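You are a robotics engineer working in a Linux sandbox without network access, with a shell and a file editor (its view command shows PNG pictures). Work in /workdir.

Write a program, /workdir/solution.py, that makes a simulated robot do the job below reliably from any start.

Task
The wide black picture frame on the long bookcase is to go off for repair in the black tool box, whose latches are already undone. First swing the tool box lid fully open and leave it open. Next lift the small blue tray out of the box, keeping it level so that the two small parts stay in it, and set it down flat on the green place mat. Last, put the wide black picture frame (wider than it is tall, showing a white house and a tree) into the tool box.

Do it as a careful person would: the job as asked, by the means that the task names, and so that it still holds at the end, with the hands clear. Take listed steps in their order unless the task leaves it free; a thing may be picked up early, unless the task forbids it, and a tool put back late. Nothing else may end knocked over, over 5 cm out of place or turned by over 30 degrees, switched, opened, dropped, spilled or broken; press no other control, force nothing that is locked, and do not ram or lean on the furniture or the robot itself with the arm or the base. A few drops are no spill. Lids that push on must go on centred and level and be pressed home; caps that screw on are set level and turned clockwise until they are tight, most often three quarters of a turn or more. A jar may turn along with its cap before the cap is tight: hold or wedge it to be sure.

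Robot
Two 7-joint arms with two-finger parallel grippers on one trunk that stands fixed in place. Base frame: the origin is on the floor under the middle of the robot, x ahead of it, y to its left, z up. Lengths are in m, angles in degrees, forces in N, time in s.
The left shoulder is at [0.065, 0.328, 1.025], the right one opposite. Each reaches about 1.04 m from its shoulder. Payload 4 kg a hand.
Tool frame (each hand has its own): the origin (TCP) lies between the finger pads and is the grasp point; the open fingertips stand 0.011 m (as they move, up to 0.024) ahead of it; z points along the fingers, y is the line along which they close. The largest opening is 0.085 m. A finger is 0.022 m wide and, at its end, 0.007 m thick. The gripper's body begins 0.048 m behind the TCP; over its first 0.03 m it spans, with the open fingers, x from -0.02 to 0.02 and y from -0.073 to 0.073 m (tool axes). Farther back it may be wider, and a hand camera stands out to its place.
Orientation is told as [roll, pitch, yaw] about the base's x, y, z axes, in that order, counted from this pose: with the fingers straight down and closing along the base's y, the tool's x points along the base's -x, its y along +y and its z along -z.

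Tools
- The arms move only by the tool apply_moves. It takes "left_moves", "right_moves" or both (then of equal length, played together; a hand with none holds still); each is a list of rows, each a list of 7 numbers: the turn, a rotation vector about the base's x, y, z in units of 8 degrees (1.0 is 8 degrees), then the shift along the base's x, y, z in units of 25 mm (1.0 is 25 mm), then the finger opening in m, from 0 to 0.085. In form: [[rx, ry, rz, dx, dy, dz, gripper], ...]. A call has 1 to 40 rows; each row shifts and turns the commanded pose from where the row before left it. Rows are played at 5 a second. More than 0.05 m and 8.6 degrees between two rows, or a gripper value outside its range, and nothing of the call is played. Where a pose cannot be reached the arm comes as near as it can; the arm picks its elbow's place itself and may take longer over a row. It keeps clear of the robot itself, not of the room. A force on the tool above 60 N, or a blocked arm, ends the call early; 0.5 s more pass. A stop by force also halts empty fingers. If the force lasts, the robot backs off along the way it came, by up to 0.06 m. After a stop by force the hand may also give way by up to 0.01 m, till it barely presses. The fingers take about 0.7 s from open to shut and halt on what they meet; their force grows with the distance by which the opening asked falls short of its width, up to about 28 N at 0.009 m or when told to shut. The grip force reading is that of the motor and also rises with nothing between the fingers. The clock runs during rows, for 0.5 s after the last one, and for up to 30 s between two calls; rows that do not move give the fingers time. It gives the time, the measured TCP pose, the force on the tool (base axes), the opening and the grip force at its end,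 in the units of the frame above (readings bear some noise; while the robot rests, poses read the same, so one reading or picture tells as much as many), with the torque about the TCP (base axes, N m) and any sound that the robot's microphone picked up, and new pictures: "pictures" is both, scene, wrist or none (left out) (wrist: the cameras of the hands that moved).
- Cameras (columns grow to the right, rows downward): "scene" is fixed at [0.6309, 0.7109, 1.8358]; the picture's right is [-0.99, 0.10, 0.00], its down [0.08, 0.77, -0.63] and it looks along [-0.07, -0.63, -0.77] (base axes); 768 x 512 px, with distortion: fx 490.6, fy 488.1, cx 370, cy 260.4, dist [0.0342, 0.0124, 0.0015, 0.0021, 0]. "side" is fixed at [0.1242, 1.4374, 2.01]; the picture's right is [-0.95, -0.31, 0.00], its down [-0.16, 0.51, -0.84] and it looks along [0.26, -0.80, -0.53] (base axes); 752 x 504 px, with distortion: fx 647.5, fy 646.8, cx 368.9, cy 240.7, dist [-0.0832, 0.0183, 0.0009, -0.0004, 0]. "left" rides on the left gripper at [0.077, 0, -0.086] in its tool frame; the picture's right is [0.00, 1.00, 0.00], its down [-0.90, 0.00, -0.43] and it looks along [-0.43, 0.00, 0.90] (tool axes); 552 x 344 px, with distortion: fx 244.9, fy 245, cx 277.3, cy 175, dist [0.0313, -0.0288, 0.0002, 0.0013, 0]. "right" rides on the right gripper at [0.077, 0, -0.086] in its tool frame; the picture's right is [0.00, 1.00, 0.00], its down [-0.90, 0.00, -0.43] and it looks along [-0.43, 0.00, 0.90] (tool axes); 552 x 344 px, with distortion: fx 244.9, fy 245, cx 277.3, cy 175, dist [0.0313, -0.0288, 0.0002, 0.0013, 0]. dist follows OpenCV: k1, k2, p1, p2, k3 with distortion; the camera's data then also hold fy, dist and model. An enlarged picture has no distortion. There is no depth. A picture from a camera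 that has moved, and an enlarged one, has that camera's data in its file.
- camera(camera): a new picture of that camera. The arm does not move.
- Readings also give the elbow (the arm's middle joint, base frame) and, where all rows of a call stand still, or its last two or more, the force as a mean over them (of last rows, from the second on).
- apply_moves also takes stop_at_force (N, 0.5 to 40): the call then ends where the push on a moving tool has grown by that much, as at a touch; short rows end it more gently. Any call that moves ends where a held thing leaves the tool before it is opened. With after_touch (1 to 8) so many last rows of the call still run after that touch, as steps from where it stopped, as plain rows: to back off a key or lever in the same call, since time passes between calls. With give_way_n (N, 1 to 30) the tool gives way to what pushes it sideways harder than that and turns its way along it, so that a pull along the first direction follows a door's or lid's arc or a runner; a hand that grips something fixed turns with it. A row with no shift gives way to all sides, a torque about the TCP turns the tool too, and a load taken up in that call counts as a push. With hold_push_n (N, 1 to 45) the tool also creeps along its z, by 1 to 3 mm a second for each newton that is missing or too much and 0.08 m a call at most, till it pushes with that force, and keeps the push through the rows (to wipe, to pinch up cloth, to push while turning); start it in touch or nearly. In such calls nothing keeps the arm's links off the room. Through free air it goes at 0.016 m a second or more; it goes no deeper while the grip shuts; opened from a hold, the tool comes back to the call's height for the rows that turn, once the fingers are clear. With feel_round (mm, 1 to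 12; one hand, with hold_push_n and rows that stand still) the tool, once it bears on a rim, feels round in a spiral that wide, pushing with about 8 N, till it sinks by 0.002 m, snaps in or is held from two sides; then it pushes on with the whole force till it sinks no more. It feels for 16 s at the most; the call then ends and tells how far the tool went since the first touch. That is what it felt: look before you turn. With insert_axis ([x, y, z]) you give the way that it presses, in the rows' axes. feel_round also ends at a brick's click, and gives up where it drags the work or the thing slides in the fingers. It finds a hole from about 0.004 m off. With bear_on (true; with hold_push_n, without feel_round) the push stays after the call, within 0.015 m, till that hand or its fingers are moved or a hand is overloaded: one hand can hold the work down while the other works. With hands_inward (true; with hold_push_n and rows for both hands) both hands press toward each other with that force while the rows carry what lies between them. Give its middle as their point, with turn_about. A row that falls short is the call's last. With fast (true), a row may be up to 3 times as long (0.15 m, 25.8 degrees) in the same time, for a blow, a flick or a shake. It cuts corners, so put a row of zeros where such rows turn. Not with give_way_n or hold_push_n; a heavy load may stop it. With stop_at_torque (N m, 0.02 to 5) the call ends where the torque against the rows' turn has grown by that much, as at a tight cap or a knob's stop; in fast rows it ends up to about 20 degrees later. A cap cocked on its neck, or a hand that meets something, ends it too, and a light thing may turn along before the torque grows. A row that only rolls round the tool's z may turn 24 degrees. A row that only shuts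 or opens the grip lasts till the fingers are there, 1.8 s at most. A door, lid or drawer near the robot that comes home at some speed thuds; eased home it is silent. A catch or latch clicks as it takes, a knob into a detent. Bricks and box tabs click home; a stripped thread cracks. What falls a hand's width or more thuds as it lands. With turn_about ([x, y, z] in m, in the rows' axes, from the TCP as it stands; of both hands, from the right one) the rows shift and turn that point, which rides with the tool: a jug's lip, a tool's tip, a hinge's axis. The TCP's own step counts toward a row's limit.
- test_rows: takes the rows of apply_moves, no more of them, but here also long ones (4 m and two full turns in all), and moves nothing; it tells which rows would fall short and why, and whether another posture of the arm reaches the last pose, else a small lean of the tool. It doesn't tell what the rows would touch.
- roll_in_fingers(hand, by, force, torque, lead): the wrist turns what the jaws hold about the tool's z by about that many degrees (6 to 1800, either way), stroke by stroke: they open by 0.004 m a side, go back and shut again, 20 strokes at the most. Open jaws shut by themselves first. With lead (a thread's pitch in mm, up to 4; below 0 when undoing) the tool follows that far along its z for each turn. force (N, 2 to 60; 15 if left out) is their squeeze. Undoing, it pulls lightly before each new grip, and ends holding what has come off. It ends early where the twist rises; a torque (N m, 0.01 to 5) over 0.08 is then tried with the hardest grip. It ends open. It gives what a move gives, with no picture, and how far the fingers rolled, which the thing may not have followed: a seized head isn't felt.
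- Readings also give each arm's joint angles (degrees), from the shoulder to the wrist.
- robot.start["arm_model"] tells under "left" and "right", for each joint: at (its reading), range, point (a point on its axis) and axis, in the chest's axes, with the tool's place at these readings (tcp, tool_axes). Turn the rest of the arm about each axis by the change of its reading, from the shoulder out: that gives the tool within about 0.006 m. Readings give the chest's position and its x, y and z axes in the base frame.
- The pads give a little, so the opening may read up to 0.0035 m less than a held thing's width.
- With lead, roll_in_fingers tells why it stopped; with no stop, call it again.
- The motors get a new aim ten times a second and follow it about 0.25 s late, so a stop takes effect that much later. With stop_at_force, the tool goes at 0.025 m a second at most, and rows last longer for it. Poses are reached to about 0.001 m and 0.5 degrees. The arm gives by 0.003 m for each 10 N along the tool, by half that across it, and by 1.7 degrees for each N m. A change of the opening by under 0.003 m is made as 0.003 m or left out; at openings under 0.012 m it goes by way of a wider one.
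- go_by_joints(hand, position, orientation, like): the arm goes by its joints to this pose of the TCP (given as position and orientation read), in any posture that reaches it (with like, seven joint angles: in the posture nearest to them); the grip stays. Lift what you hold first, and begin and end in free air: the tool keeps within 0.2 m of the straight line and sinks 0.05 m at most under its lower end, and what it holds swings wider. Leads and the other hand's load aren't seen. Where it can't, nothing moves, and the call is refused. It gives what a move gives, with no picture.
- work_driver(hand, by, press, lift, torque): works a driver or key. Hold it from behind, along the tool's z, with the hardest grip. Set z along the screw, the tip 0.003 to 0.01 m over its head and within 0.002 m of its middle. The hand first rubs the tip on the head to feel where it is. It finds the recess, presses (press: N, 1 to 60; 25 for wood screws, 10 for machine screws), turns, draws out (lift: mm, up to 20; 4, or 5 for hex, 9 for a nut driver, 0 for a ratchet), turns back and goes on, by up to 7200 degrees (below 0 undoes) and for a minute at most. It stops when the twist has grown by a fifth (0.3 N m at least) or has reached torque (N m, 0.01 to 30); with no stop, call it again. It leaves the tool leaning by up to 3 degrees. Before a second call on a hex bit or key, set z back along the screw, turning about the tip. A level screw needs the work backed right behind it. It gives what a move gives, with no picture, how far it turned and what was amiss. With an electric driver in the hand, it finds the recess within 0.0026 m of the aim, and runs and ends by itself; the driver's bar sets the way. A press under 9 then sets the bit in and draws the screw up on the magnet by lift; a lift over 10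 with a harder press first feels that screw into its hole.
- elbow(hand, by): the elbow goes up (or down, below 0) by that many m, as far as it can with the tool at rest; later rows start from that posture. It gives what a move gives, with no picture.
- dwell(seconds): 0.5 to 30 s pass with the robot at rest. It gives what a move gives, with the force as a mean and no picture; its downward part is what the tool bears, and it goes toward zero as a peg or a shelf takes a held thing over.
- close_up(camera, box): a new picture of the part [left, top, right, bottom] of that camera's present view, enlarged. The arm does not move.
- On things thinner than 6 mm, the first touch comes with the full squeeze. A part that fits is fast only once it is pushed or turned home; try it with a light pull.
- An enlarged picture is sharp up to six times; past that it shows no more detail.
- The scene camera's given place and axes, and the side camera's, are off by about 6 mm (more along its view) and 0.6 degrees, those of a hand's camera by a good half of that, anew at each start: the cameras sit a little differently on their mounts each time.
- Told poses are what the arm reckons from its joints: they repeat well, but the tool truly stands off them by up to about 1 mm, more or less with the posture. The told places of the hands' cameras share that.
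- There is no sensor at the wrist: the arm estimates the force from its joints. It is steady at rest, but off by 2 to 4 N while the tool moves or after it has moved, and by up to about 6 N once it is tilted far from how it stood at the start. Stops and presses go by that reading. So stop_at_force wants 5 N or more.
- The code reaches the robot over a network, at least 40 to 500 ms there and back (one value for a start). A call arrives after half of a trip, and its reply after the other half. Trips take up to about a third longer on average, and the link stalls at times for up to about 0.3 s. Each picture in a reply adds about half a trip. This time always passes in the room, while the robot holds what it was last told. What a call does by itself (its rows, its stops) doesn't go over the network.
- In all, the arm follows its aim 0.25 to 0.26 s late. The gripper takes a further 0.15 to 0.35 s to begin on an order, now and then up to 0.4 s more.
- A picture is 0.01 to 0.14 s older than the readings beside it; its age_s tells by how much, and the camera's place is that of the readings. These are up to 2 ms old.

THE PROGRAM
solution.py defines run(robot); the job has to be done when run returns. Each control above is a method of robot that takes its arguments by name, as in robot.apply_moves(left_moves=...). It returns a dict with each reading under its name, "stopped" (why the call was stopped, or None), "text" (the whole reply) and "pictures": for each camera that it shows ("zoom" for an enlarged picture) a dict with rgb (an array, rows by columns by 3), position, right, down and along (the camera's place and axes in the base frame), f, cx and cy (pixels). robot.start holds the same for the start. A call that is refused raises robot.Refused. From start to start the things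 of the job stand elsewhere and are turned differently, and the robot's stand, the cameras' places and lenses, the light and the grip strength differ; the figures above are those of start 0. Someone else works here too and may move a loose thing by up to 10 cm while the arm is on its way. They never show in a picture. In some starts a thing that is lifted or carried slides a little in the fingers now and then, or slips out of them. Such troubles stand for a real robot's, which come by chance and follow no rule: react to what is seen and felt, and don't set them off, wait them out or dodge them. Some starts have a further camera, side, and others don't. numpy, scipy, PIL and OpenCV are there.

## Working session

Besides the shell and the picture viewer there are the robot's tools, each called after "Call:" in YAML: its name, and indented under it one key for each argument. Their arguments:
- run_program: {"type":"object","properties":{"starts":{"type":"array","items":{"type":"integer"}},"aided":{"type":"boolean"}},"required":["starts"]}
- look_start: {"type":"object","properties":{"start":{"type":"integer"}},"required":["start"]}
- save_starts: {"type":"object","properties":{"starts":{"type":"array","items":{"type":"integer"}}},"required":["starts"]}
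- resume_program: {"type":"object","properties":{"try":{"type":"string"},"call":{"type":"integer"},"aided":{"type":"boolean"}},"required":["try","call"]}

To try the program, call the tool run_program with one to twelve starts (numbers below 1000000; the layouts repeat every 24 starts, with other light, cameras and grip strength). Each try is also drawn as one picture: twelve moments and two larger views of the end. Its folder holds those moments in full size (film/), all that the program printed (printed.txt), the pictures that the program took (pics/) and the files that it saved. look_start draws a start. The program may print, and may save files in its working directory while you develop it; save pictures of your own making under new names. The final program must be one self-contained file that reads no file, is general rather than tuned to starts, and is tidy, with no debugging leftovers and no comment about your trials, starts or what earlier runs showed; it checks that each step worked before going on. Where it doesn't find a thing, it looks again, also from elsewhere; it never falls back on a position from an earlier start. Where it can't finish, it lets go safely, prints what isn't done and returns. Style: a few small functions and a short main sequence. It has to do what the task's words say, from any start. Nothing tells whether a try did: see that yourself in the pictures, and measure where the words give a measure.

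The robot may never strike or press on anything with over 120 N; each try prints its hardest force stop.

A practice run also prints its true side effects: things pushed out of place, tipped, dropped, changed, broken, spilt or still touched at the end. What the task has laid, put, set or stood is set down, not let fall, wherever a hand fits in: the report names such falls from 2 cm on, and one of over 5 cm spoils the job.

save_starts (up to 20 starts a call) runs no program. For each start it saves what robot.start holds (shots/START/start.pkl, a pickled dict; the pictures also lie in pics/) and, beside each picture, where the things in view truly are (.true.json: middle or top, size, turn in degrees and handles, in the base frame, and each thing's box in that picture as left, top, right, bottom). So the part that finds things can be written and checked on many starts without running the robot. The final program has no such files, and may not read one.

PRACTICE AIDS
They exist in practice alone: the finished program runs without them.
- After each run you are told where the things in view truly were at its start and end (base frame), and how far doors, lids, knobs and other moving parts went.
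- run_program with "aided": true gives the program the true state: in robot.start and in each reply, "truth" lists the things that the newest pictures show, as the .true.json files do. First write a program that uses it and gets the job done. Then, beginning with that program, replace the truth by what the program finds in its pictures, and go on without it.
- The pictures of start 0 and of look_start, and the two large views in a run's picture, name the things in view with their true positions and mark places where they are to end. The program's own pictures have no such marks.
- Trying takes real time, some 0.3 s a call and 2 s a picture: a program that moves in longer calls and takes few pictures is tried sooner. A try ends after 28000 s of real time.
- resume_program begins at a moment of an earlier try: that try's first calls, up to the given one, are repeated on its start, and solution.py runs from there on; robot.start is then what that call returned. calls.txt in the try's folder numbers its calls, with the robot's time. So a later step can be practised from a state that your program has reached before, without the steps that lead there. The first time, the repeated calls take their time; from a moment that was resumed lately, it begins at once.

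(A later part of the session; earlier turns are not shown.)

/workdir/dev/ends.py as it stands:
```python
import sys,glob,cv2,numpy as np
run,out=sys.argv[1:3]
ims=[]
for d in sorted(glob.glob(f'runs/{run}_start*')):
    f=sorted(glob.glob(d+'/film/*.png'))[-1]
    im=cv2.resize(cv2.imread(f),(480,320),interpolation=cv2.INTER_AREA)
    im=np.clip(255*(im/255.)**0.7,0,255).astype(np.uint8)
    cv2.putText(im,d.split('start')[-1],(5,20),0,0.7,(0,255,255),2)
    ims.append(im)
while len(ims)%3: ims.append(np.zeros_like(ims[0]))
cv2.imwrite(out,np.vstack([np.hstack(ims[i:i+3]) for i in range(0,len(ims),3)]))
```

Call:
run_program:
  starts: [193,194,195,196,197,198,199,200,201,202,203,204]
  aided: false

```text
start 193: the program ran to its end; ended at 230 s after 125 calls; force stops 0; side effects: none; picture: runs/036_start193/film.png
truly, at the start (base frame, m): tool box lid middle [0.677, 0.01, 1.095], turned to -0.0 degrees (shut 0.0, open 100.0); cork place mat middle [0.68, 0.34, 0.931], turned -90.0 degrees; picture frame middle [0.661, -0.322, 1.002], turned 71.0 degrees; tool box left latch middle [0.547, 0.122, 1.02], turned to 90.0 degrees (shut 0.0, open 90.0); tool box right latch middle [0.547, -0.102, 1.02], turned to 90.0 degrees (shut 0.0, open 90.0); picture frame middle [0.675, 0.549, 0.99], turned -104.0 degrees; disc case middle [0.627, 0.327, 0.812], turned -90.0 degrees; disc case middle [0.63, 0.351, 0.812], turned -90.0 degrees; disc case middle [0.628, 0.291, 0.812], turned -90.0 degrees; disc case middle [0.635, 0.339, 0.812], turned -90.0 degrees; disc case middle [0.633, 0.303, 0.812], turned -90.0 degrees; disc case middle [0.635, 0.315, 0.812], turned -90.0 degrees; disc case middle [0.632, 0.267, 0.812], turned -90.0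 degrees; disc case middle [0.636, 0.279, 0.812], turned -90.0 degrees; disc case middle [0.629, 0.255, 0.812], turned -90.0 degrees; disc case middle [0.631, 0.243, 0.812], turned -90.0 degrees
truly, at the end (base frame, m): tool box lid middle [0.847, 0.01, 1.153], turned to 100.0 degrees (shut 0.0, open 100.0); label dish middle [0.676, 0.323, 0.943], turned -16.0 degrees; cork place mat middle [0.68, 0.34, 0.931], turned -90.0 degrees; picture frame middle [0.68, -0.046, 1.006], turned 70.0 degrees; gig box top [0.681, 0.009, 0.934], turned -90.0 degrees; tool box left latch middle [0.548, 0.12, 1.02], turned to 90.0 degrees (shut 0.0, open 90.0); tool box right latch middle [0.549, -0.104, 1.02], turned to 90.0 degrees (shut 0.0, open 90.0); fader cap middle [0.657, 0.328, 0.943], turned -16.0 degrees; fader cap middle [0.696, 0.317, 0.943], turned -16.0 degrees; picture frame middle [0.675, 0.549, 0.99], turned -104.0 degrees
truly, parts that move: tool box lid turns from 0 (shut) to 100 (open) degrees: -0 at the start, -0 to 100 on the way, 100 at the end; tool box left latch turns from 0 (shut) to 90 (open) degrees: 90 at the start, 90 to 90 on the way, 90 at the end; tool box right latch turns from 0 (shut) to 90 (open) degrees: 90 at the start, 90 to 90 on the way, 90 at the end
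Done.

start 194: the program ran to its end; ended at 271 s after 125 calls; force stops 0; side effects: none; picture: runs/036_start194/film.png
truly, at the start (base frame, m): tool box lid middle [0.677, 0.01, 1.095], turned to -0.0 degrees (shut 0.0, open 100.0); cork place mat middle [0.68, 0.34, 0.931], turned -90.0 degrees; picture frame middle [0.727, -0.39, 1.002], turned -24.0 degrees; tool box left latch middle [0.547, 0.122, 1.02], turned to 90.0 degrees (shut 0.0, open 90.0); tool box right latch middle [0.547, -0.102, 1.02], turned to 90.0 degrees (shut 0.0, open 90.0); picture frame middle [0.675, 0.549, 0.99], turned -104.0 degrees; disc case middle [0.627, 0.327, 0.812], turned -90.0 degrees; disc case middle [0.63, 0.351, 0.812], turned -90.0 degrees; disc case middle [0.628, 0.291, 0.812], turned -90.0 degrees; disc case middle [0.635, 0.339, 0.812], turned -90.0 degrees; disc case middle [0.633, 0.303, 0.812], turned -90.0 degrees; disc case middle [0.635, 0.315, 0.812], turned -90.0 degrees; disc case middle [0.632, 0.267, 0.812], turned -90.0 degrees; disc case middle [0.636, 0.279, 0.812], turned -90.0 degrees; disc case middle [0.629, 0.255, 0.812], turned -90.0 degrees; disc case middle [0.631, 0.243, 0.812], turned -90.0 degrees
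truly, at the end (base frame, m): tool box lid middle [0.847, 0.01, 1.153], turned to 100.0 degrees (shut 0.0, open 100.0); label dish middle [0.677, 0.325, 0.943], turned -15.0 degrees; cork place mat middle [0.68, 0.34, 0.931], turned -90.0 degrees; picture frame middle [0.682, -0.049, 1.006], turned 70.0 degrees; gig box top [0.682, 0.009, 0.934], turned -90.0 degrees; tool box left latch middle [0.548, 0.121, 1.02], turned to 90.0 degrees (shut 0.0, open 90.0); tool box right latch middle [0.549, -0.103, 1.02], turned to 90.0 degrees (shut 0.0, open 90.0); fader cap middle [0.657, 0.33, 0.943], turned -15.0 degrees; fader cap middle [0.696, 0.32, 0.943], turned -15.0 degrees; picture frame middle [0.675, 0.549, 0.99], turned -104.0 degrees
truly, parts that move: tool box lid turns from 0 (shut) to 100 (open) degrees: -0 at the start, -0 to 100 on the way, 100 at the end; tool box left latch turns from 0 (shut) to 90 (open) degrees: 90 at the start, 90 to 90 on the way, 90 at the end; tool box right latch turns from 0 (shut) to 90 (open) degrees: 90 at the start, 90 to 90 on the way, 90 at the end
Done.

start 195: the program ran to its end; ended at 223 s after 125 calls; force stops 0; side effects: none; picture: runs/036_start195/film.png
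truly, at the start (base frame, m): tool box lid middle [0.627, 0.01, 1.095], turned to -0.0 degrees (shut 0.0, open 100.0); cork place mat middle [0.63, 0.34, 0.931], turned -90.0 degrees; picture frame middle [0.608, -0.283, 1.002], turned 146.0 degrees; tool box left latch middle [0.497, 0.122, 1.02], turned to 90.0 degrees (shut 0.0, open 90.0); tool box right latch middle [0.497, -0.102, 1.02], turned to 90.0 degrees (shut 0.0, open 90.0); picture frame middle [0.625, 0.549, 0.99], turned -104.0 degrees; disc case middle [0.577, 0.327, 0.812], turned -90.0 degrees; disc case middle [0.58, 0.351, 0.812], turned -90.0 degrees; disc case middle [0.578, 0.291, 0.812], turned -90.0 degrees; disc case middle [0.585, 0.339, 0.812], turned -90.0 degrees; disc case middle [0.585, 0.315, 0.812], turned -90.0 degrees; disc case middle [0.583, 0.303, 0.812], turned -90.0 degrees; disc case middle [0.586, 0.279, 0.812], turned -90.0 degrees; disc case middle [0.582, 0.267, 0.812], turned -90.0 degrees; disc case middle [0.579, 0.255, 0.812], turned -90.0 degrees; disc case middle [0.581, 0.243, 0.812], turned -90.0 degrees
truly, at the end (base frame, m): tool box lid middle [0.8, 0.007, 1.153], turned to 100.0 degrees (shut 0.0, open 100.0); label dish middle [0.629, 0.342, 0.943], turned 1.0 degrees; cork place mat middle [0.63, 0.34, 0.931], turned -90.0 degrees; picture frame middle [0.632, -0.05, 1.006], turned -120.0 degrees; gig box top [0.634, 0.007, 0.934], turned -90.0 degrees; tool box left latch middle [0.501, 0.119, 1.02], turned to 90.0 degrees (shut 0.0, open 90.0); tool box right latch middle [0.501, -0.105, 1.02], turned to 90.0 degrees (shut 0.0, open 90.0); fader cap middle [0.61, 0.341, 0.943], turned 1.0 degrees; fader cap middle [0.649, 0.342, 0.943], turned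 1.0 degrees; picture frame middle [0.625, 0.549, 0.99], turned -104.0 degrees
truly, parts that move: tool box lid turns from 0 (shut) to 100 (open) degrees: -0 at the start, -0 to 100 on the way, 100 at the end; tool box left latch turns from 0 (shut) to 90 (open) degrees: 90 at the start, 90 to 90 on the way, 90 at the end; tool box right latch turns from 0 (shut) to 90 (open) degrees: 90 at the start, 90 to 90 on the way, 90 at the end
Done.

start 196: the program ran to its end; ended at 251 s after 128 calls; force stops 0; side effects: none; picture: runs/036_start196/film.png
truly, at the start (base frame, m): tool box lid middle [0.677, 0.01, 1.095], turned to -0.0 degrees (shut 0.0, open 100.0); cork place mat middle [0.68, 0.34, 0.931], turned -90.0 degrees; picture frame middle [0.72, -0.393, 1.002], turned -28.0 degrees; tool box left latch middle [0.547, 0.122, 1.02], turned to 90.0 degrees (shut 0.0, open 90.0); tool box right latch middle [0.547, -0.102, 1.02], turned to 90.0 degrees (shut 0.0, open 90.0); picture frame middle [0.675, 0.549, 0.99], turned -104.0 degrees; disc case middle [0.627, 0.327, 0.812], turned -90.0 degrees; disc case middle [0.63, 0.351, 0.812], turned -90.0 degrees; disc case middle [0.628, 0.291, 0.812], turned -90.0 degrees; disc case middle [0.635, 0.339, 0.812], turned -90.0 degrees; disc case middle [0.633, 0.303, 0.812], turned -90.0 degrees; disc case middle [0.635, 0.315, 0.812], turned -90.0 degrees; disc case middle [0.632, 0.267, 0.812], turned -90.0 degrees; disc case middle [0.636, 0.279, 0.812], turned -90.0 degrees; disc case middle [0.629, 0.255, 0.812], turned -90.0 degrees; disc case middle [0.631, 0.243, 0.812], turned -90.0 degrees
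truly, at the end (base frame, m): tool box lid middle [0.847, 0.01, 1.153], turned to 100.0 degrees (shut 0.0, open 100.0); label dish middle [0.676, 0.344, 0.943], turned -15.0 degrees; cork place mat middle [0.68, 0.34, 0.931], turned -90.0 degrees; picture frame middle [0.679, -0.048, 1.006], turned 69.0 degrees; gig box top [0.682, 0.011, 0.934], turned -90.0 degrees; tool box left latch middle [0.55, 0.124, 1.02], turned to 90.0 degrees (shut 0.0, open 90.0); tool box right latch middle [0.548, -0.1, 1.02], turned to 90.0 degrees (shut 0.0, open 90.0); fader cap middle [0.658, 0.35, 0.943], turned -15.0 degrees; fader cap middle [0.696, 0.339, 0.943], turned -15.0 degrees; picture frame middle [0.675, 0.549, 0.99], turned -104.0 degrees
truly, parts that move: tool box lid turns from 0 (shut) to 100 (open) degrees: -0 at the start, -0 to 100 on the way, 100 at the end; tool box left latch turns from 0 (shut) to 90 (open) degrees: 90 at the start, 90 to 90 on the way, 90 at the end; tool box right latch turns from 0 (shut) to 90 (open) degrees: 90 at the start, 90 to 90 on the way, 90 at the end
Done.

start 197: the program ran to its end; ended at 226 s after 129 calls; force stops 0; side effects: none; picture: runs/036_start197/film.png
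truly, at the start (base frame, m): tool box lid middle [0.677, 0.01, 1.095], turned to -0.0 degrees (shut 0.0, open 100.0); cork place mat middle [0.759, 0.337, 0.931], turned 97.0 degrees; picture frame middle [0.679, -0.373, 1.002], turned -134.0 degrees; tool box left latch middle [0.547, 0.122, 1.02], turned to 90.0 degrees (shut 0.0, open 90.0); tool box right latch middle [0.547, -0.102, 1.02], turned to 90.0 degrees (shut 0.0, open 90.0); picture frame middle [0.675, 0.549, 0.99], turned -104.0 degrees; disc case middle [0.627, 0.327, 0.812], turned -90.0 degrees; disc case middle [0.63, 0.351, 0.812], turned -90.0 degrees; disc case middle [0.628, 0.291, 0.812], turned -90.0 degrees; disc case middle [0.635, 0.339, 0.812], turned -90.0 degrees; disc case middle [0.633, 0.303, 0.812], turned -90.0 degrees; disc case middle [0.635, 0.315, 0.812], turned -90.0 degrees; disc case middle [0.632, 0.267, 0.812], turned -90.0 degrees; disc case middle [0.636, 0.279, 0.812], turned -90.0 degrees; disc case middle [0.629, 0.255, 0.812], turned -90.0 degrees; disc case middle [0.631, 0.243, 0.812], turned -90.0 degrees
truly, at the end (base frame, m): tool box lid middle [0.849, 0.009, 1.153], turned to 100.0 degrees (shut 0.0, open 100.0); label dish middle [0.756, 0.332, 0.943], turned -52.0 degrees; cork place mat middle [0.759, 0.337, 0.931], turned 97.0 degrees; picture frame middle [0.682, -0.047, 1.006], turned -121.0 degrees; gig box top [0.684, 0.01, 0.934], turned -90.0 degrees; tool box left latch middle [0.552, 0.123, 1.02], turned to 90.0 degrees (shut 0.0, open 90.0); tool box right latch middle [0.55, -0.101, 1.02], turned to 90.0 degrees (shut 0.0, open 90.0); picture frame middle [0.675, 0.549, 0.99], turned -104.0 degrees; fader cap middle [0.743, 0.348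, 0.943], turned -52.0 degrees
truly, parts that move: tool box lid turns from 0 (shut) to 100 (open) degrees: -0 at the start, -0 to 100 on the way, 100 at the end; tool box left latch turns from 0 (shut) to 90 (open) degrees: 90 at the start, 90 to 90 on the way, 90 at the end; tool box right latch turns from 0 (shut) to 90 (open) degrees: 90 at the start, 90 to 90 on the way, 90 at the end
Done.

start 198: the program ran to its end; ended at 213 s after 122 calls; force stops 0; side effects: none; picture: runs/036_start198/film.png
truly, at the start (base frame, m): tool box lid middle [0.627, 0.01, 1.095], turned to -0.0 degrees (shut 0.0, open 100.0); cork place mat middle [0.63, 0.34, 0.931], turned -90.0 degrees; picture frame middle [0.668, -0.45, 1.002], turned -144.0 degrees; tool box left latch middle [0.497, 0.122, 1.02], turned to 90.0 degrees (shut 0.0, open 90.0); tool box right latch middle [0.497, -0.102, 1.02], turned to 90.0 degrees (shut 0.0, open 90.0); picture frame middle [0.625, 0.549, 0.99], turned -104.0 degrees; disc case middle [0.577, 0.327, 0.812], turned -90.0 degrees; disc case middle [0.58, 0.351, 0.812], turned -90.0 degrees; disc case middle [0.578, 0.291, 0.812], turned -90.0 degrees; disc case middle [0.585, 0.339, 0.812], turned -90.0 degrees; disc case middle [0.585, 0.315, 0.812], turned -90.0 degrees; disc case middle [0.583, 0.303, 0.812], turned -90.0 degrees; disc case middle [0.586, 0.279, 0.812], turned -90.0 degrees; disc case middle [0.582, 0.267, 0.812], turned -90.0 degrees; disc case middle [0.579, 0.255, 0.812], turned -90.0 degrees; disc case middle [0.581, 0.243, 0.812], turned -90.0 degrees
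truly, at the end (base frame, m): tool box lid middle [0.797, 0.009, 1.153], turned to 100.0 degrees (shut 0.0, open 100.0); label dish middle [0.627, 0.339, 0.943], turned -1.0 degrees; cork place mat middle [0.63, 0.34, 0.931], turned -90.0 degrees; picture frame middle [0.631, -0.046, 1.006], turned -121.0 degrees; gig box top [0.631, 0.008, 0.934], turned -90.0 degrees; tool box left latch middle [0.498, 0.119, 1.02], turned to 90.0 degrees (shut 0.0, open 90.0); tool box right latch middle [0.499, -0.105, 1.02], turned to 90.0 degrees (shut 0.0, open 90.0); fader cap middle [0.607, 0.339, 0.943], turned -1.0 degrees; fader cap middle [0.646, 0.338, 0.943], turned -1.0 degrees; picture frame middle [0.625, 0.549, 0.99], turned -104.0 degrees
truly, parts that move: tool box lid turns from 0 (shut) to 100 (open) degrees: -0 at the start, -0 to 100 on the way, 100 at the end; tool box left latch turns from 0 (shut) to 90 (open) degrees: 90 at the start, 90 to 90 on the way, 90 at the end; tool box right latch turns from 0 (shut) to 90 (open) degrees: 90 at the start, 90 to 90 on the way, 90 at the end
Done.

start 199: the program ran to its end; ended at 320 s after 155 calls; force stops 0; side effects: none; picture: runs/036_start199/film.png
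truly, at the start (base frame, m): tool box lid middle [0.627, 0.01, 1.095], turned to -0.0 degrees (shut 0.0, open 100.0); cork place mat middle [0.63, 0.34, 0.931], turned -90.0 degrees; picture frame middle [0.543, -0.389, 1.002], turned 102.0 degrees; tool box left latch middle [0.497, 0.122, 1.02], turned to 90.0 degrees (shut 0.0, open 90.0); tool box right latch middle [0.497, -0.102, 1.02], turned to 90.0 degrees (shut 0.0, open 90.0); picture frame middle [0.625, 0.549, 0.99], turned -104.0 degrees; disc case middle [0.577, 0.327, 0.812], turned -90.0 degrees; disc case middle [0.58, 0.351, 0.812], turned -90.0 degrees; disc case middle [0.578, 0.291, 0.812], turned -90.0 degrees; disc case middle [0.585, 0.339, 0.812], turned -90.0 degrees; disc case middle [0.585, 0.315, 0.812], turned -90.0 degrees; disc case middle [0.583, 0.303, 0.812], turned -90.0 degrees; disc case middle [0.586, 0.279, 0.812], turned -90.0 degrees; disc case middle [0.582, 0.267, 0.812], turned -90.0 degrees; disc case middle [0.579, 0.255, 0.812], turned -90.0 degrees; disc case middle [0.581, 0.243, 0.812], turned -90.0 degrees
truly, at the end (base frame, m): tool box lid middle [0.796, 0.01, 1.153], turned to 100.0 degrees (shut 0.0, open 100.0); label dish middle [0.63, 0.339, 0.943], turned 0.0 degrees; cork place mat middle [0.63, 0.34, 0.931], turned -90.0 degrees; picture frame middle [0.628, -0.048, 1.006], turned 81.0 degrees; gig box top [0.63, 0.01, 0.934], turned -90.0 degrees; tool box left latch middle [0.497, 0.122, 1.02], turned to 90.0 degrees (shut 0.0, open 90.0); tool box right latch middle [0.497, -0.102, 1.02], turned to 90.0 degrees (shut 0.0, open 90.0); fader cap middle [0.61, 0.339, 0.943], turned 0.0 degrees; fader cap middle [0.65, 0.339, 0.943], turned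 0.0 degrees; picture frame middle [0.625, 0.549, 0.99], turned -104.0 degrees
truly, parts that move: tool box lid turns from 0 (shut) to 100 (open) degrees: -0 at the start, -0 to 100 on the way, 100 at the end; tool box left latch turns from 0 (shut) to 90 (open) degrees: 90 at the start, 90 to 90 on the way, 90 at the end; tool box right latch turns from 0 (shut) to 90 (open) degrees: 90 at the start, 90 to 90 on the way, 90 at the end
stow_frame: the frame is not where it was
Done.

start 200: the program ran to its end; ended at 220 s after 122 calls; force stops 0; side effects: none; picture: runs/036_start200/film.png
truly, at the start (base frame, m): tool box lid middle [0.727, 0.06, 1.095], turned to -0.0 degrees (shut 0.0, open 100.0); cork place mat middle [0.73, 0.39, 0.931], turned -90.0 degrees; picture frame middle [0.746, -0.253, 1.002], turned 138.0 degrees; tool box left latch middle [0.597, 0.172, 1.02], turned to 90.0 degrees (shut 0.0, open 90.0); tool box right latch middle [0.597, -0.052, 1.02], turned to 90.0 degrees (shut 0.0, open 90.0); disc case middle [0.678, 0.341, 0.812], turned -90.0 degrees; disc case middle [0.677, 0.377, 0.812], turned -90.0 degrees; disc case middle [0.679, 0.305, 0.812], turned -90.0 degrees; disc case middle [0.682, 0.317, 0.812], turned -90.0 degrees; disc case middle [0.681, 0.293, 0.812], turned -90.0 degrees; disc case middle [0.683, 0.353, 0.812], turned -90.0 degrees; disc case middle [0.679, 0.269, 0.812], turned -90.0 degrees; disc case middle [0.686, 0.329, 0.812], turned -90.0 degrees; disc case middle [0.685, 0.365, 0.812], turned -90.0 degrees; disc case middle [0.68, 0.401, 0.812], turned -90.0 degrees; disc case middle [0.678, 0.257, 0.812], turned -90.0 degrees
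truly, at the end (base frame, m): tool box lid middle [0.896, 0.057, 1.153], turned to 100.0 degrees (shut 0.0, open 100.0); label dish middle [0.703, 0.378, 0.943], turned -15.0 degrees; cork place mat middle [0.73, 0.39, 0.931], turned -90.0 degrees; picture frame middle [0.727, 0.005, 1.006], turned -121.0 degrees; gig box top [0.73, 0.059, 0.934], turned -91.0 degrees; tool box left latch middle [0.598, 0.172, 1.02], turned to 90.0 degrees (shut 0.0, open 90.0); tool box right latch middle [0.596, -0.052, 1.02], turned to 90.0 degrees (shut 0.0, open 90.0); fader cap middle [0.683, 0.383, 0.943], turned -15.0 degrees; fader cap middle [0.722, 0.373, 0.943], turned -15.0 degrees
truly, parts that move: tool box lid turns from 0 (shut) to 100 (open) degrees: -0 at the start, -0 to 100 on the way, 100 at the end; tool box left latch turns from 0 (shut) to 90 (open) degrees: 90 at the start, 90 to 90 on the way, 90 at the end; tool box right latch turns from 0 (shut) to 90 (open) degrees: 90 at the start, 90 to 90 on the way, 90 at the end
Done.

start 201: the program ran to its end; ended at 250 s after 132 calls; force stops 0; side effects: none; picture: runs/036_start201/film.png
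truly, at the start (base frame, m): tool box lid middle [0.627, 0.06, 1.095], turned to -0.0 degrees (shut 0.0, open 100.0); cork place mat middle [0.63, 0.39, 0.931], turned -90.0 degrees; picture frame middle [0.738, -0.389, 1.002], turned 94.0 degrees; tool box left latch middle [0.497, 0.172, 1.02], turned to 90.0 degrees (shut 0.0, open 90.0); tool box right latch middle [0.497, -0.052, 1.02], turned to 90.0 degrees (shut 0.0, open 90.0); disc case middle [0.578, 0.341, 0.812], turned -90.0 degrees; disc case middle [0.577, 0.377, 0.812], turned -90.0 degrees; disc case middle [0.579, 0.305, 0.812], turned -90.0 degrees; disc case middle [0.582, 0.317, 0.812], turned -90.0 degrees; disc case middle [0.583, 0.353, 0.812], turned -90.0 degrees; disc case middle [0.581, 0.293, 0.812], turned -90.0 degrees; disc case middle [0.586, 0.329, 0.812], turned -90.0 degrees; disc case middle [0.585, 0.365, 0.812], turned -90.0 degrees; disc case middle [0.579, 0.269, 0.812], turned -90.0 degrees; disc case middle [0.58, 0.401, 0.812], turned -90.0 degrees; disc case middle [0.585, 0.389, 0.812], turned -90.0 degrees
truly, at the end (base frame, m): tool box lid middle [0.802, 0.058, 1.153], turned to 100.0 degrees (shut 0.0, open 100.0); label dish middle [0.631, 0.397, 0.943], turned -13.0 degrees; cork place mat middle [0.63, 0.39, 0.931], turned -90.0 degrees; picture frame middle [0.632, 0.0, 1.006], turned -121.0 degrees; gig box top [0.636, 0.059, 0.934], turned -90.0 degrees; tool box left latch middle [0.504, 0.172, 1.02], turned to 90.0 degrees (shut 0.0, open 90.0); tool box right latch middle [0.503, -0.052, 1.02], turned to 90.0 degrees (shut 0.0, open 90.0); fader cap middle [0.612, 0.402, 0.943], turned -14.0 degrees; fader cap middle [0.651, 0.393, 0.943], turned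 -13.0 degrees; picture frame middle [0.625, 0.599, 0.99], turned -104.0 degrees
truly, parts that move: tool box lid turns from 0 (shut) to 100 (open) degrees: -0 at the start, -0 to 100 on the way, 100 at the end; tool box left latch turns from 0 (shut) to 90 (open) degrees: 90 at the start, 90 to 90 on the way, 90 at the end; tool box right latch turns from 0 (shut) to 90 (open) degrees: 90 at the start, 90 to 90 on the way, 90 at the end
Done.

start 202: the program ran to its end; ended at 232 s after 125 calls; force stops 0; side effects: none; picture: runs/036_start202/film.png
truly, at the start (base frame, m): tool box lid middle [0.677, 0.06, 1.095], turned to -0.0 degrees (shut 0.0, open 100.0); cork place mat middle [0.68, 0.39, 0.931], turned -90.0 degrees; picture frame middle [0.66, -0.302, 1.002], turned -61.0 degrees; tool box left latch middle [0.547, 0.172, 1.02], turned to 90.0 degrees (shut 0.0, open 90.0); tool box right latch middle [0.547, -0.052, 1.02], turned to 90.0 degrees (shut 0.0, open 90.0); disc case middle [0.628, 0.341, 0.812], turned -90.0 degrees; disc case middle [0.627, 0.377, 0.812], turned -90.0 degrees; disc case middle [0.629, 0.305, 0.812], turned -90.0 degrees; disc case middle [0.632, 0.317, 0.812], turned -90.0 degrees; disc case middle [0.633, 0.353, 0.812], turned -90.0 degrees; disc case middle [0.631, 0.293, 0.812], turned -90.0 degrees; disc case middle [0.636, 0.329, 0.812], turned -90.0 degrees; disc case middle [0.635, 0.365, 0.812], turned -90.0 degrees; disc case middle [0.629, 0.269, 0.812], turned -90.0 degrees; disc case middle [0.63, 0.401, 0.812], turned -90.0 degrees; disc case middle [0.628, 0.257, 0.812], turned -90.0 degrees
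truly, at the end (base frame, m): tool box lid middle [0.852, 0.054, 1.153], turned to 100.0 degrees (shut 0.0, open 100.0); label dish middle [0.682, 0.387, 0.943], turned -15.0 degrees; cork place mat middle [0.68, 0.39, 0.931], turned -90.0 degrees; picture frame middle [0.685, 0.006, 1.006], turned 69.0 degrees; gig box top [0.687, 0.057, 0.934], turned -91.0 degrees; tool box left latch middle [0.556, 0.171, 1.02], turned to 90.0 degrees (shut 0.0, open 90.0); tool box right latch middle [0.552, -0.053, 1.02], turned to 90.0 degrees (shut 0.0, open 90.0); fader cap middle [0.663, 0.393, 0.943], turned -15.0 degrees; fader cap middle [0.701, 0.382, 0.943], turned -15.0 degrees
truly, parts that move: tool box lid turns from 0 (shut) to 100 (open) degrees: -0 at the start, -0 to 100 on the way, 100 at the end; tool box left latch turns from 0 (shut) to 90 (open) degrees: 90 at the start, 90 to 90 on the way, 90 at the end; tool box right latch turns from 0 (shut) to 90 (open) degrees: 90 at the start, 90 to 90 on the way, 90 at the end
Done.

start 203: the program ran to its end; ended at 227 s after 128 calls; force stops 0; side effects: none; picture: runs/036_start203/film.png
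truly, at the start (base frame, m): tool box lid middle [0.627, 0.06, 1.095], turned to -0.0 degrees (shut 0.0, open 100.0); cork place mat middle [0.63, 0.39, 0.931], turned -90.0 degrees; picture frame middle [0.754, -0.288, 1.002], turned 152.0 degrees; tool box left latch middle [0.497, 0.172, 1.02], turned to 90.0 degrees (shut 0.0, open 90.0); tool box right latch middle [0.497, -0.052, 1.02], turned to 90.0 degrees (shut 0.0, open 90.0); disc case middle [0.578, 0.341, 0.812], turned -90.0 degrees; disc case middle [0.577, 0.377, 0.812], turned -90.0 degrees; disc case middle [0.579, 0.305, 0.812], turned -90.0 degrees; disc case middle [0.582, 0.317, 0.812], turned -90.0 degrees; disc case middle [0.583, 0.353, 0.812], turned -90.0 degrees; disc case middle [0.581, 0.293, 0.812], turned -90.0 degrees; disc case middle [0.586, 0.329, 0.812], turned -90.0 degrees; disc case middle [0.585, 0.365, 0.812], turned -90.0 degrees; disc case middle [0.579, 0.269, 0.812], turned -90.0 degrees; disc case middle [0.58, 0.401, 0.812], turned -90.0 degrees; disc case middle [0.585, 0.389, 0.812], turned -90.0 degrees
truly, at the end (base frame, m): tool box lid middle [0.797, 0.059, 1.153], turned to 100.0 degrees (shut 0.0, open 100.0); label dish middle [0.63, 0.394, 0.943], turned 1.0 degrees; cork place mat middle [0.63, 0.39, 0.931], turned -90.0 degrees; picture frame middle [0.628, 0.004, 1.006], turned -121.0 degrees; gig box top [0.632, 0.06, 0.934], turned -90.0 degrees; tool box left latch middle [0.5, 0.173, 1.02], turned to 90.0 degrees (shut 0.0, open 90.0); tool box right latch middle [0.498, -0.051, 1.02], turned to 90.0 degrees (shut 0.0, open 90.0); fader cap middle [0.61, 0.394, 0.943], turned 1.0 degrees; fader cap middle [0.65, 0.394, 0.943], turned 0.0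 degrees; picture frame middle [0.625, 0.599, 0.99], turned -104.0 degrees; tool box middle [0.63, 0.06, 0.994], turned -90.0 degrees
truly, parts that move: tool box lid turns from 0 (shut) to 100 (open) degrees: -0 at the start, -0 to 100 on the way, 100 at the end; tool box left latch turns from 0 (shut) to 90 (open) degrees: 90 at the start, 90 to 90 on the way, 90 at the end; tool box right latch turns from 0 (shut) to 90 (open) degrees: 90 at the start, 90 to 90 on the way, 90 at the end
Done.

start 204: the program ran to its end; ended at 240 s after 125 calls; force stops 0; side effects: none; picture: runs/036_start204/film.png
truly, at the start (base frame, m): tool box lid middle [0.677, 0.01, 1.095], turned to -0.0 degrees (shut 0.0, open 100.0); cork place mat middle [0.68, 0.34, 0.931], turned -90.0 degrees; picture frame middle [0.822, -0.373, 1.002], turned 107.0 degrees; tool box left latch middle [0.547, 0.122, 1.02], turned to 90.0 degrees (shut 0.0, open 90.0); tool box right latch middle [0.547, -0.102, 1.02], turned to 90.0 degrees (shut 0.0, open 90.0); picture frame middle [0.675, 0.549, 0.99], turned -104.0 degrees; disc case middle [0.627, 0.327, 0.812], turned -90.0 degrees; disc case middle [0.63, 0.351, 0.812], turned -90.0 degrees; disc case middle [0.628, 0.291, 0.812], turned -90.0 degrees; disc case middle [0.635, 0.339, 0.812], turned -90.0 degrees; disc case middle [0.633, 0.303, 0.812], turned -90.0 degrees; disc case middle [0.635, 0.315, 0.812], turned -90.0 degrees; disc case middle [0.632, 0.267, 0.812], turned -90.0 degrees; disc case middle [0.636, 0.279, 0.812], turned -90.0 degrees; disc case middle [0.629, 0.255, 0.812], turned -90.0 degrees; disc case middle [0.631, 0.243, 0.812], turned -90.0 degrees
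truly, at the end (base frame, m): tool box lid middle [0.847, 0.009, 1.153], turned to 100.0 degrees (shut 0.0, open 100.0); label dish middle [0.68, 0.339, 0.943], turned -16.0 degrees; cork place mat middle [0.68, 0.34, 0.931], turned -90.0 degrees; picture frame middle [0.68, -0.045, 1.006], turned -120.0 degrees; gig box top [0.681, 0.009, 0.934], turned -90.0 degrees; tool box left latch middle [0.548, 0.12, 1.02], turned to 90.0 degrees (shut 0.0, open 90.0); tool box right latch middle [0.549, -0.104, 1.02], turned to 90.0 degrees (shut 0.0, open 90.0); fader cap middle [0.66, 0.345, 0.943], turned -16.0 degrees; fader cap middle [0.699, 0.334, 0.943], turned -16.0 degrees; picture frame middle [0.675, 0.549, 0.99], turned -104.0 degrees
truly, parts that move: tool box lid turns from 0 (shut) to 100 (open) degrees: -0 at the start, -0 to 100 on the way, 100 at the end; tool box left latch turns from 0 (shut) to 90 (open) degrees: 90 at the start, 90 to 90 on the way, 90 at the end; tool box right latch turns from 0 (shut) to 90 (open) degrees: 90 at the start, 90 to 90 on the way, 90 at the end
Done.
```

```bash
cd /workdir; cmp solution.py runs/036_start193/solution.py && echo same; cp solution.py old/solution_final.py; python3 dev/ends.py 036 tmp/n11.png
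```

```text
same
```

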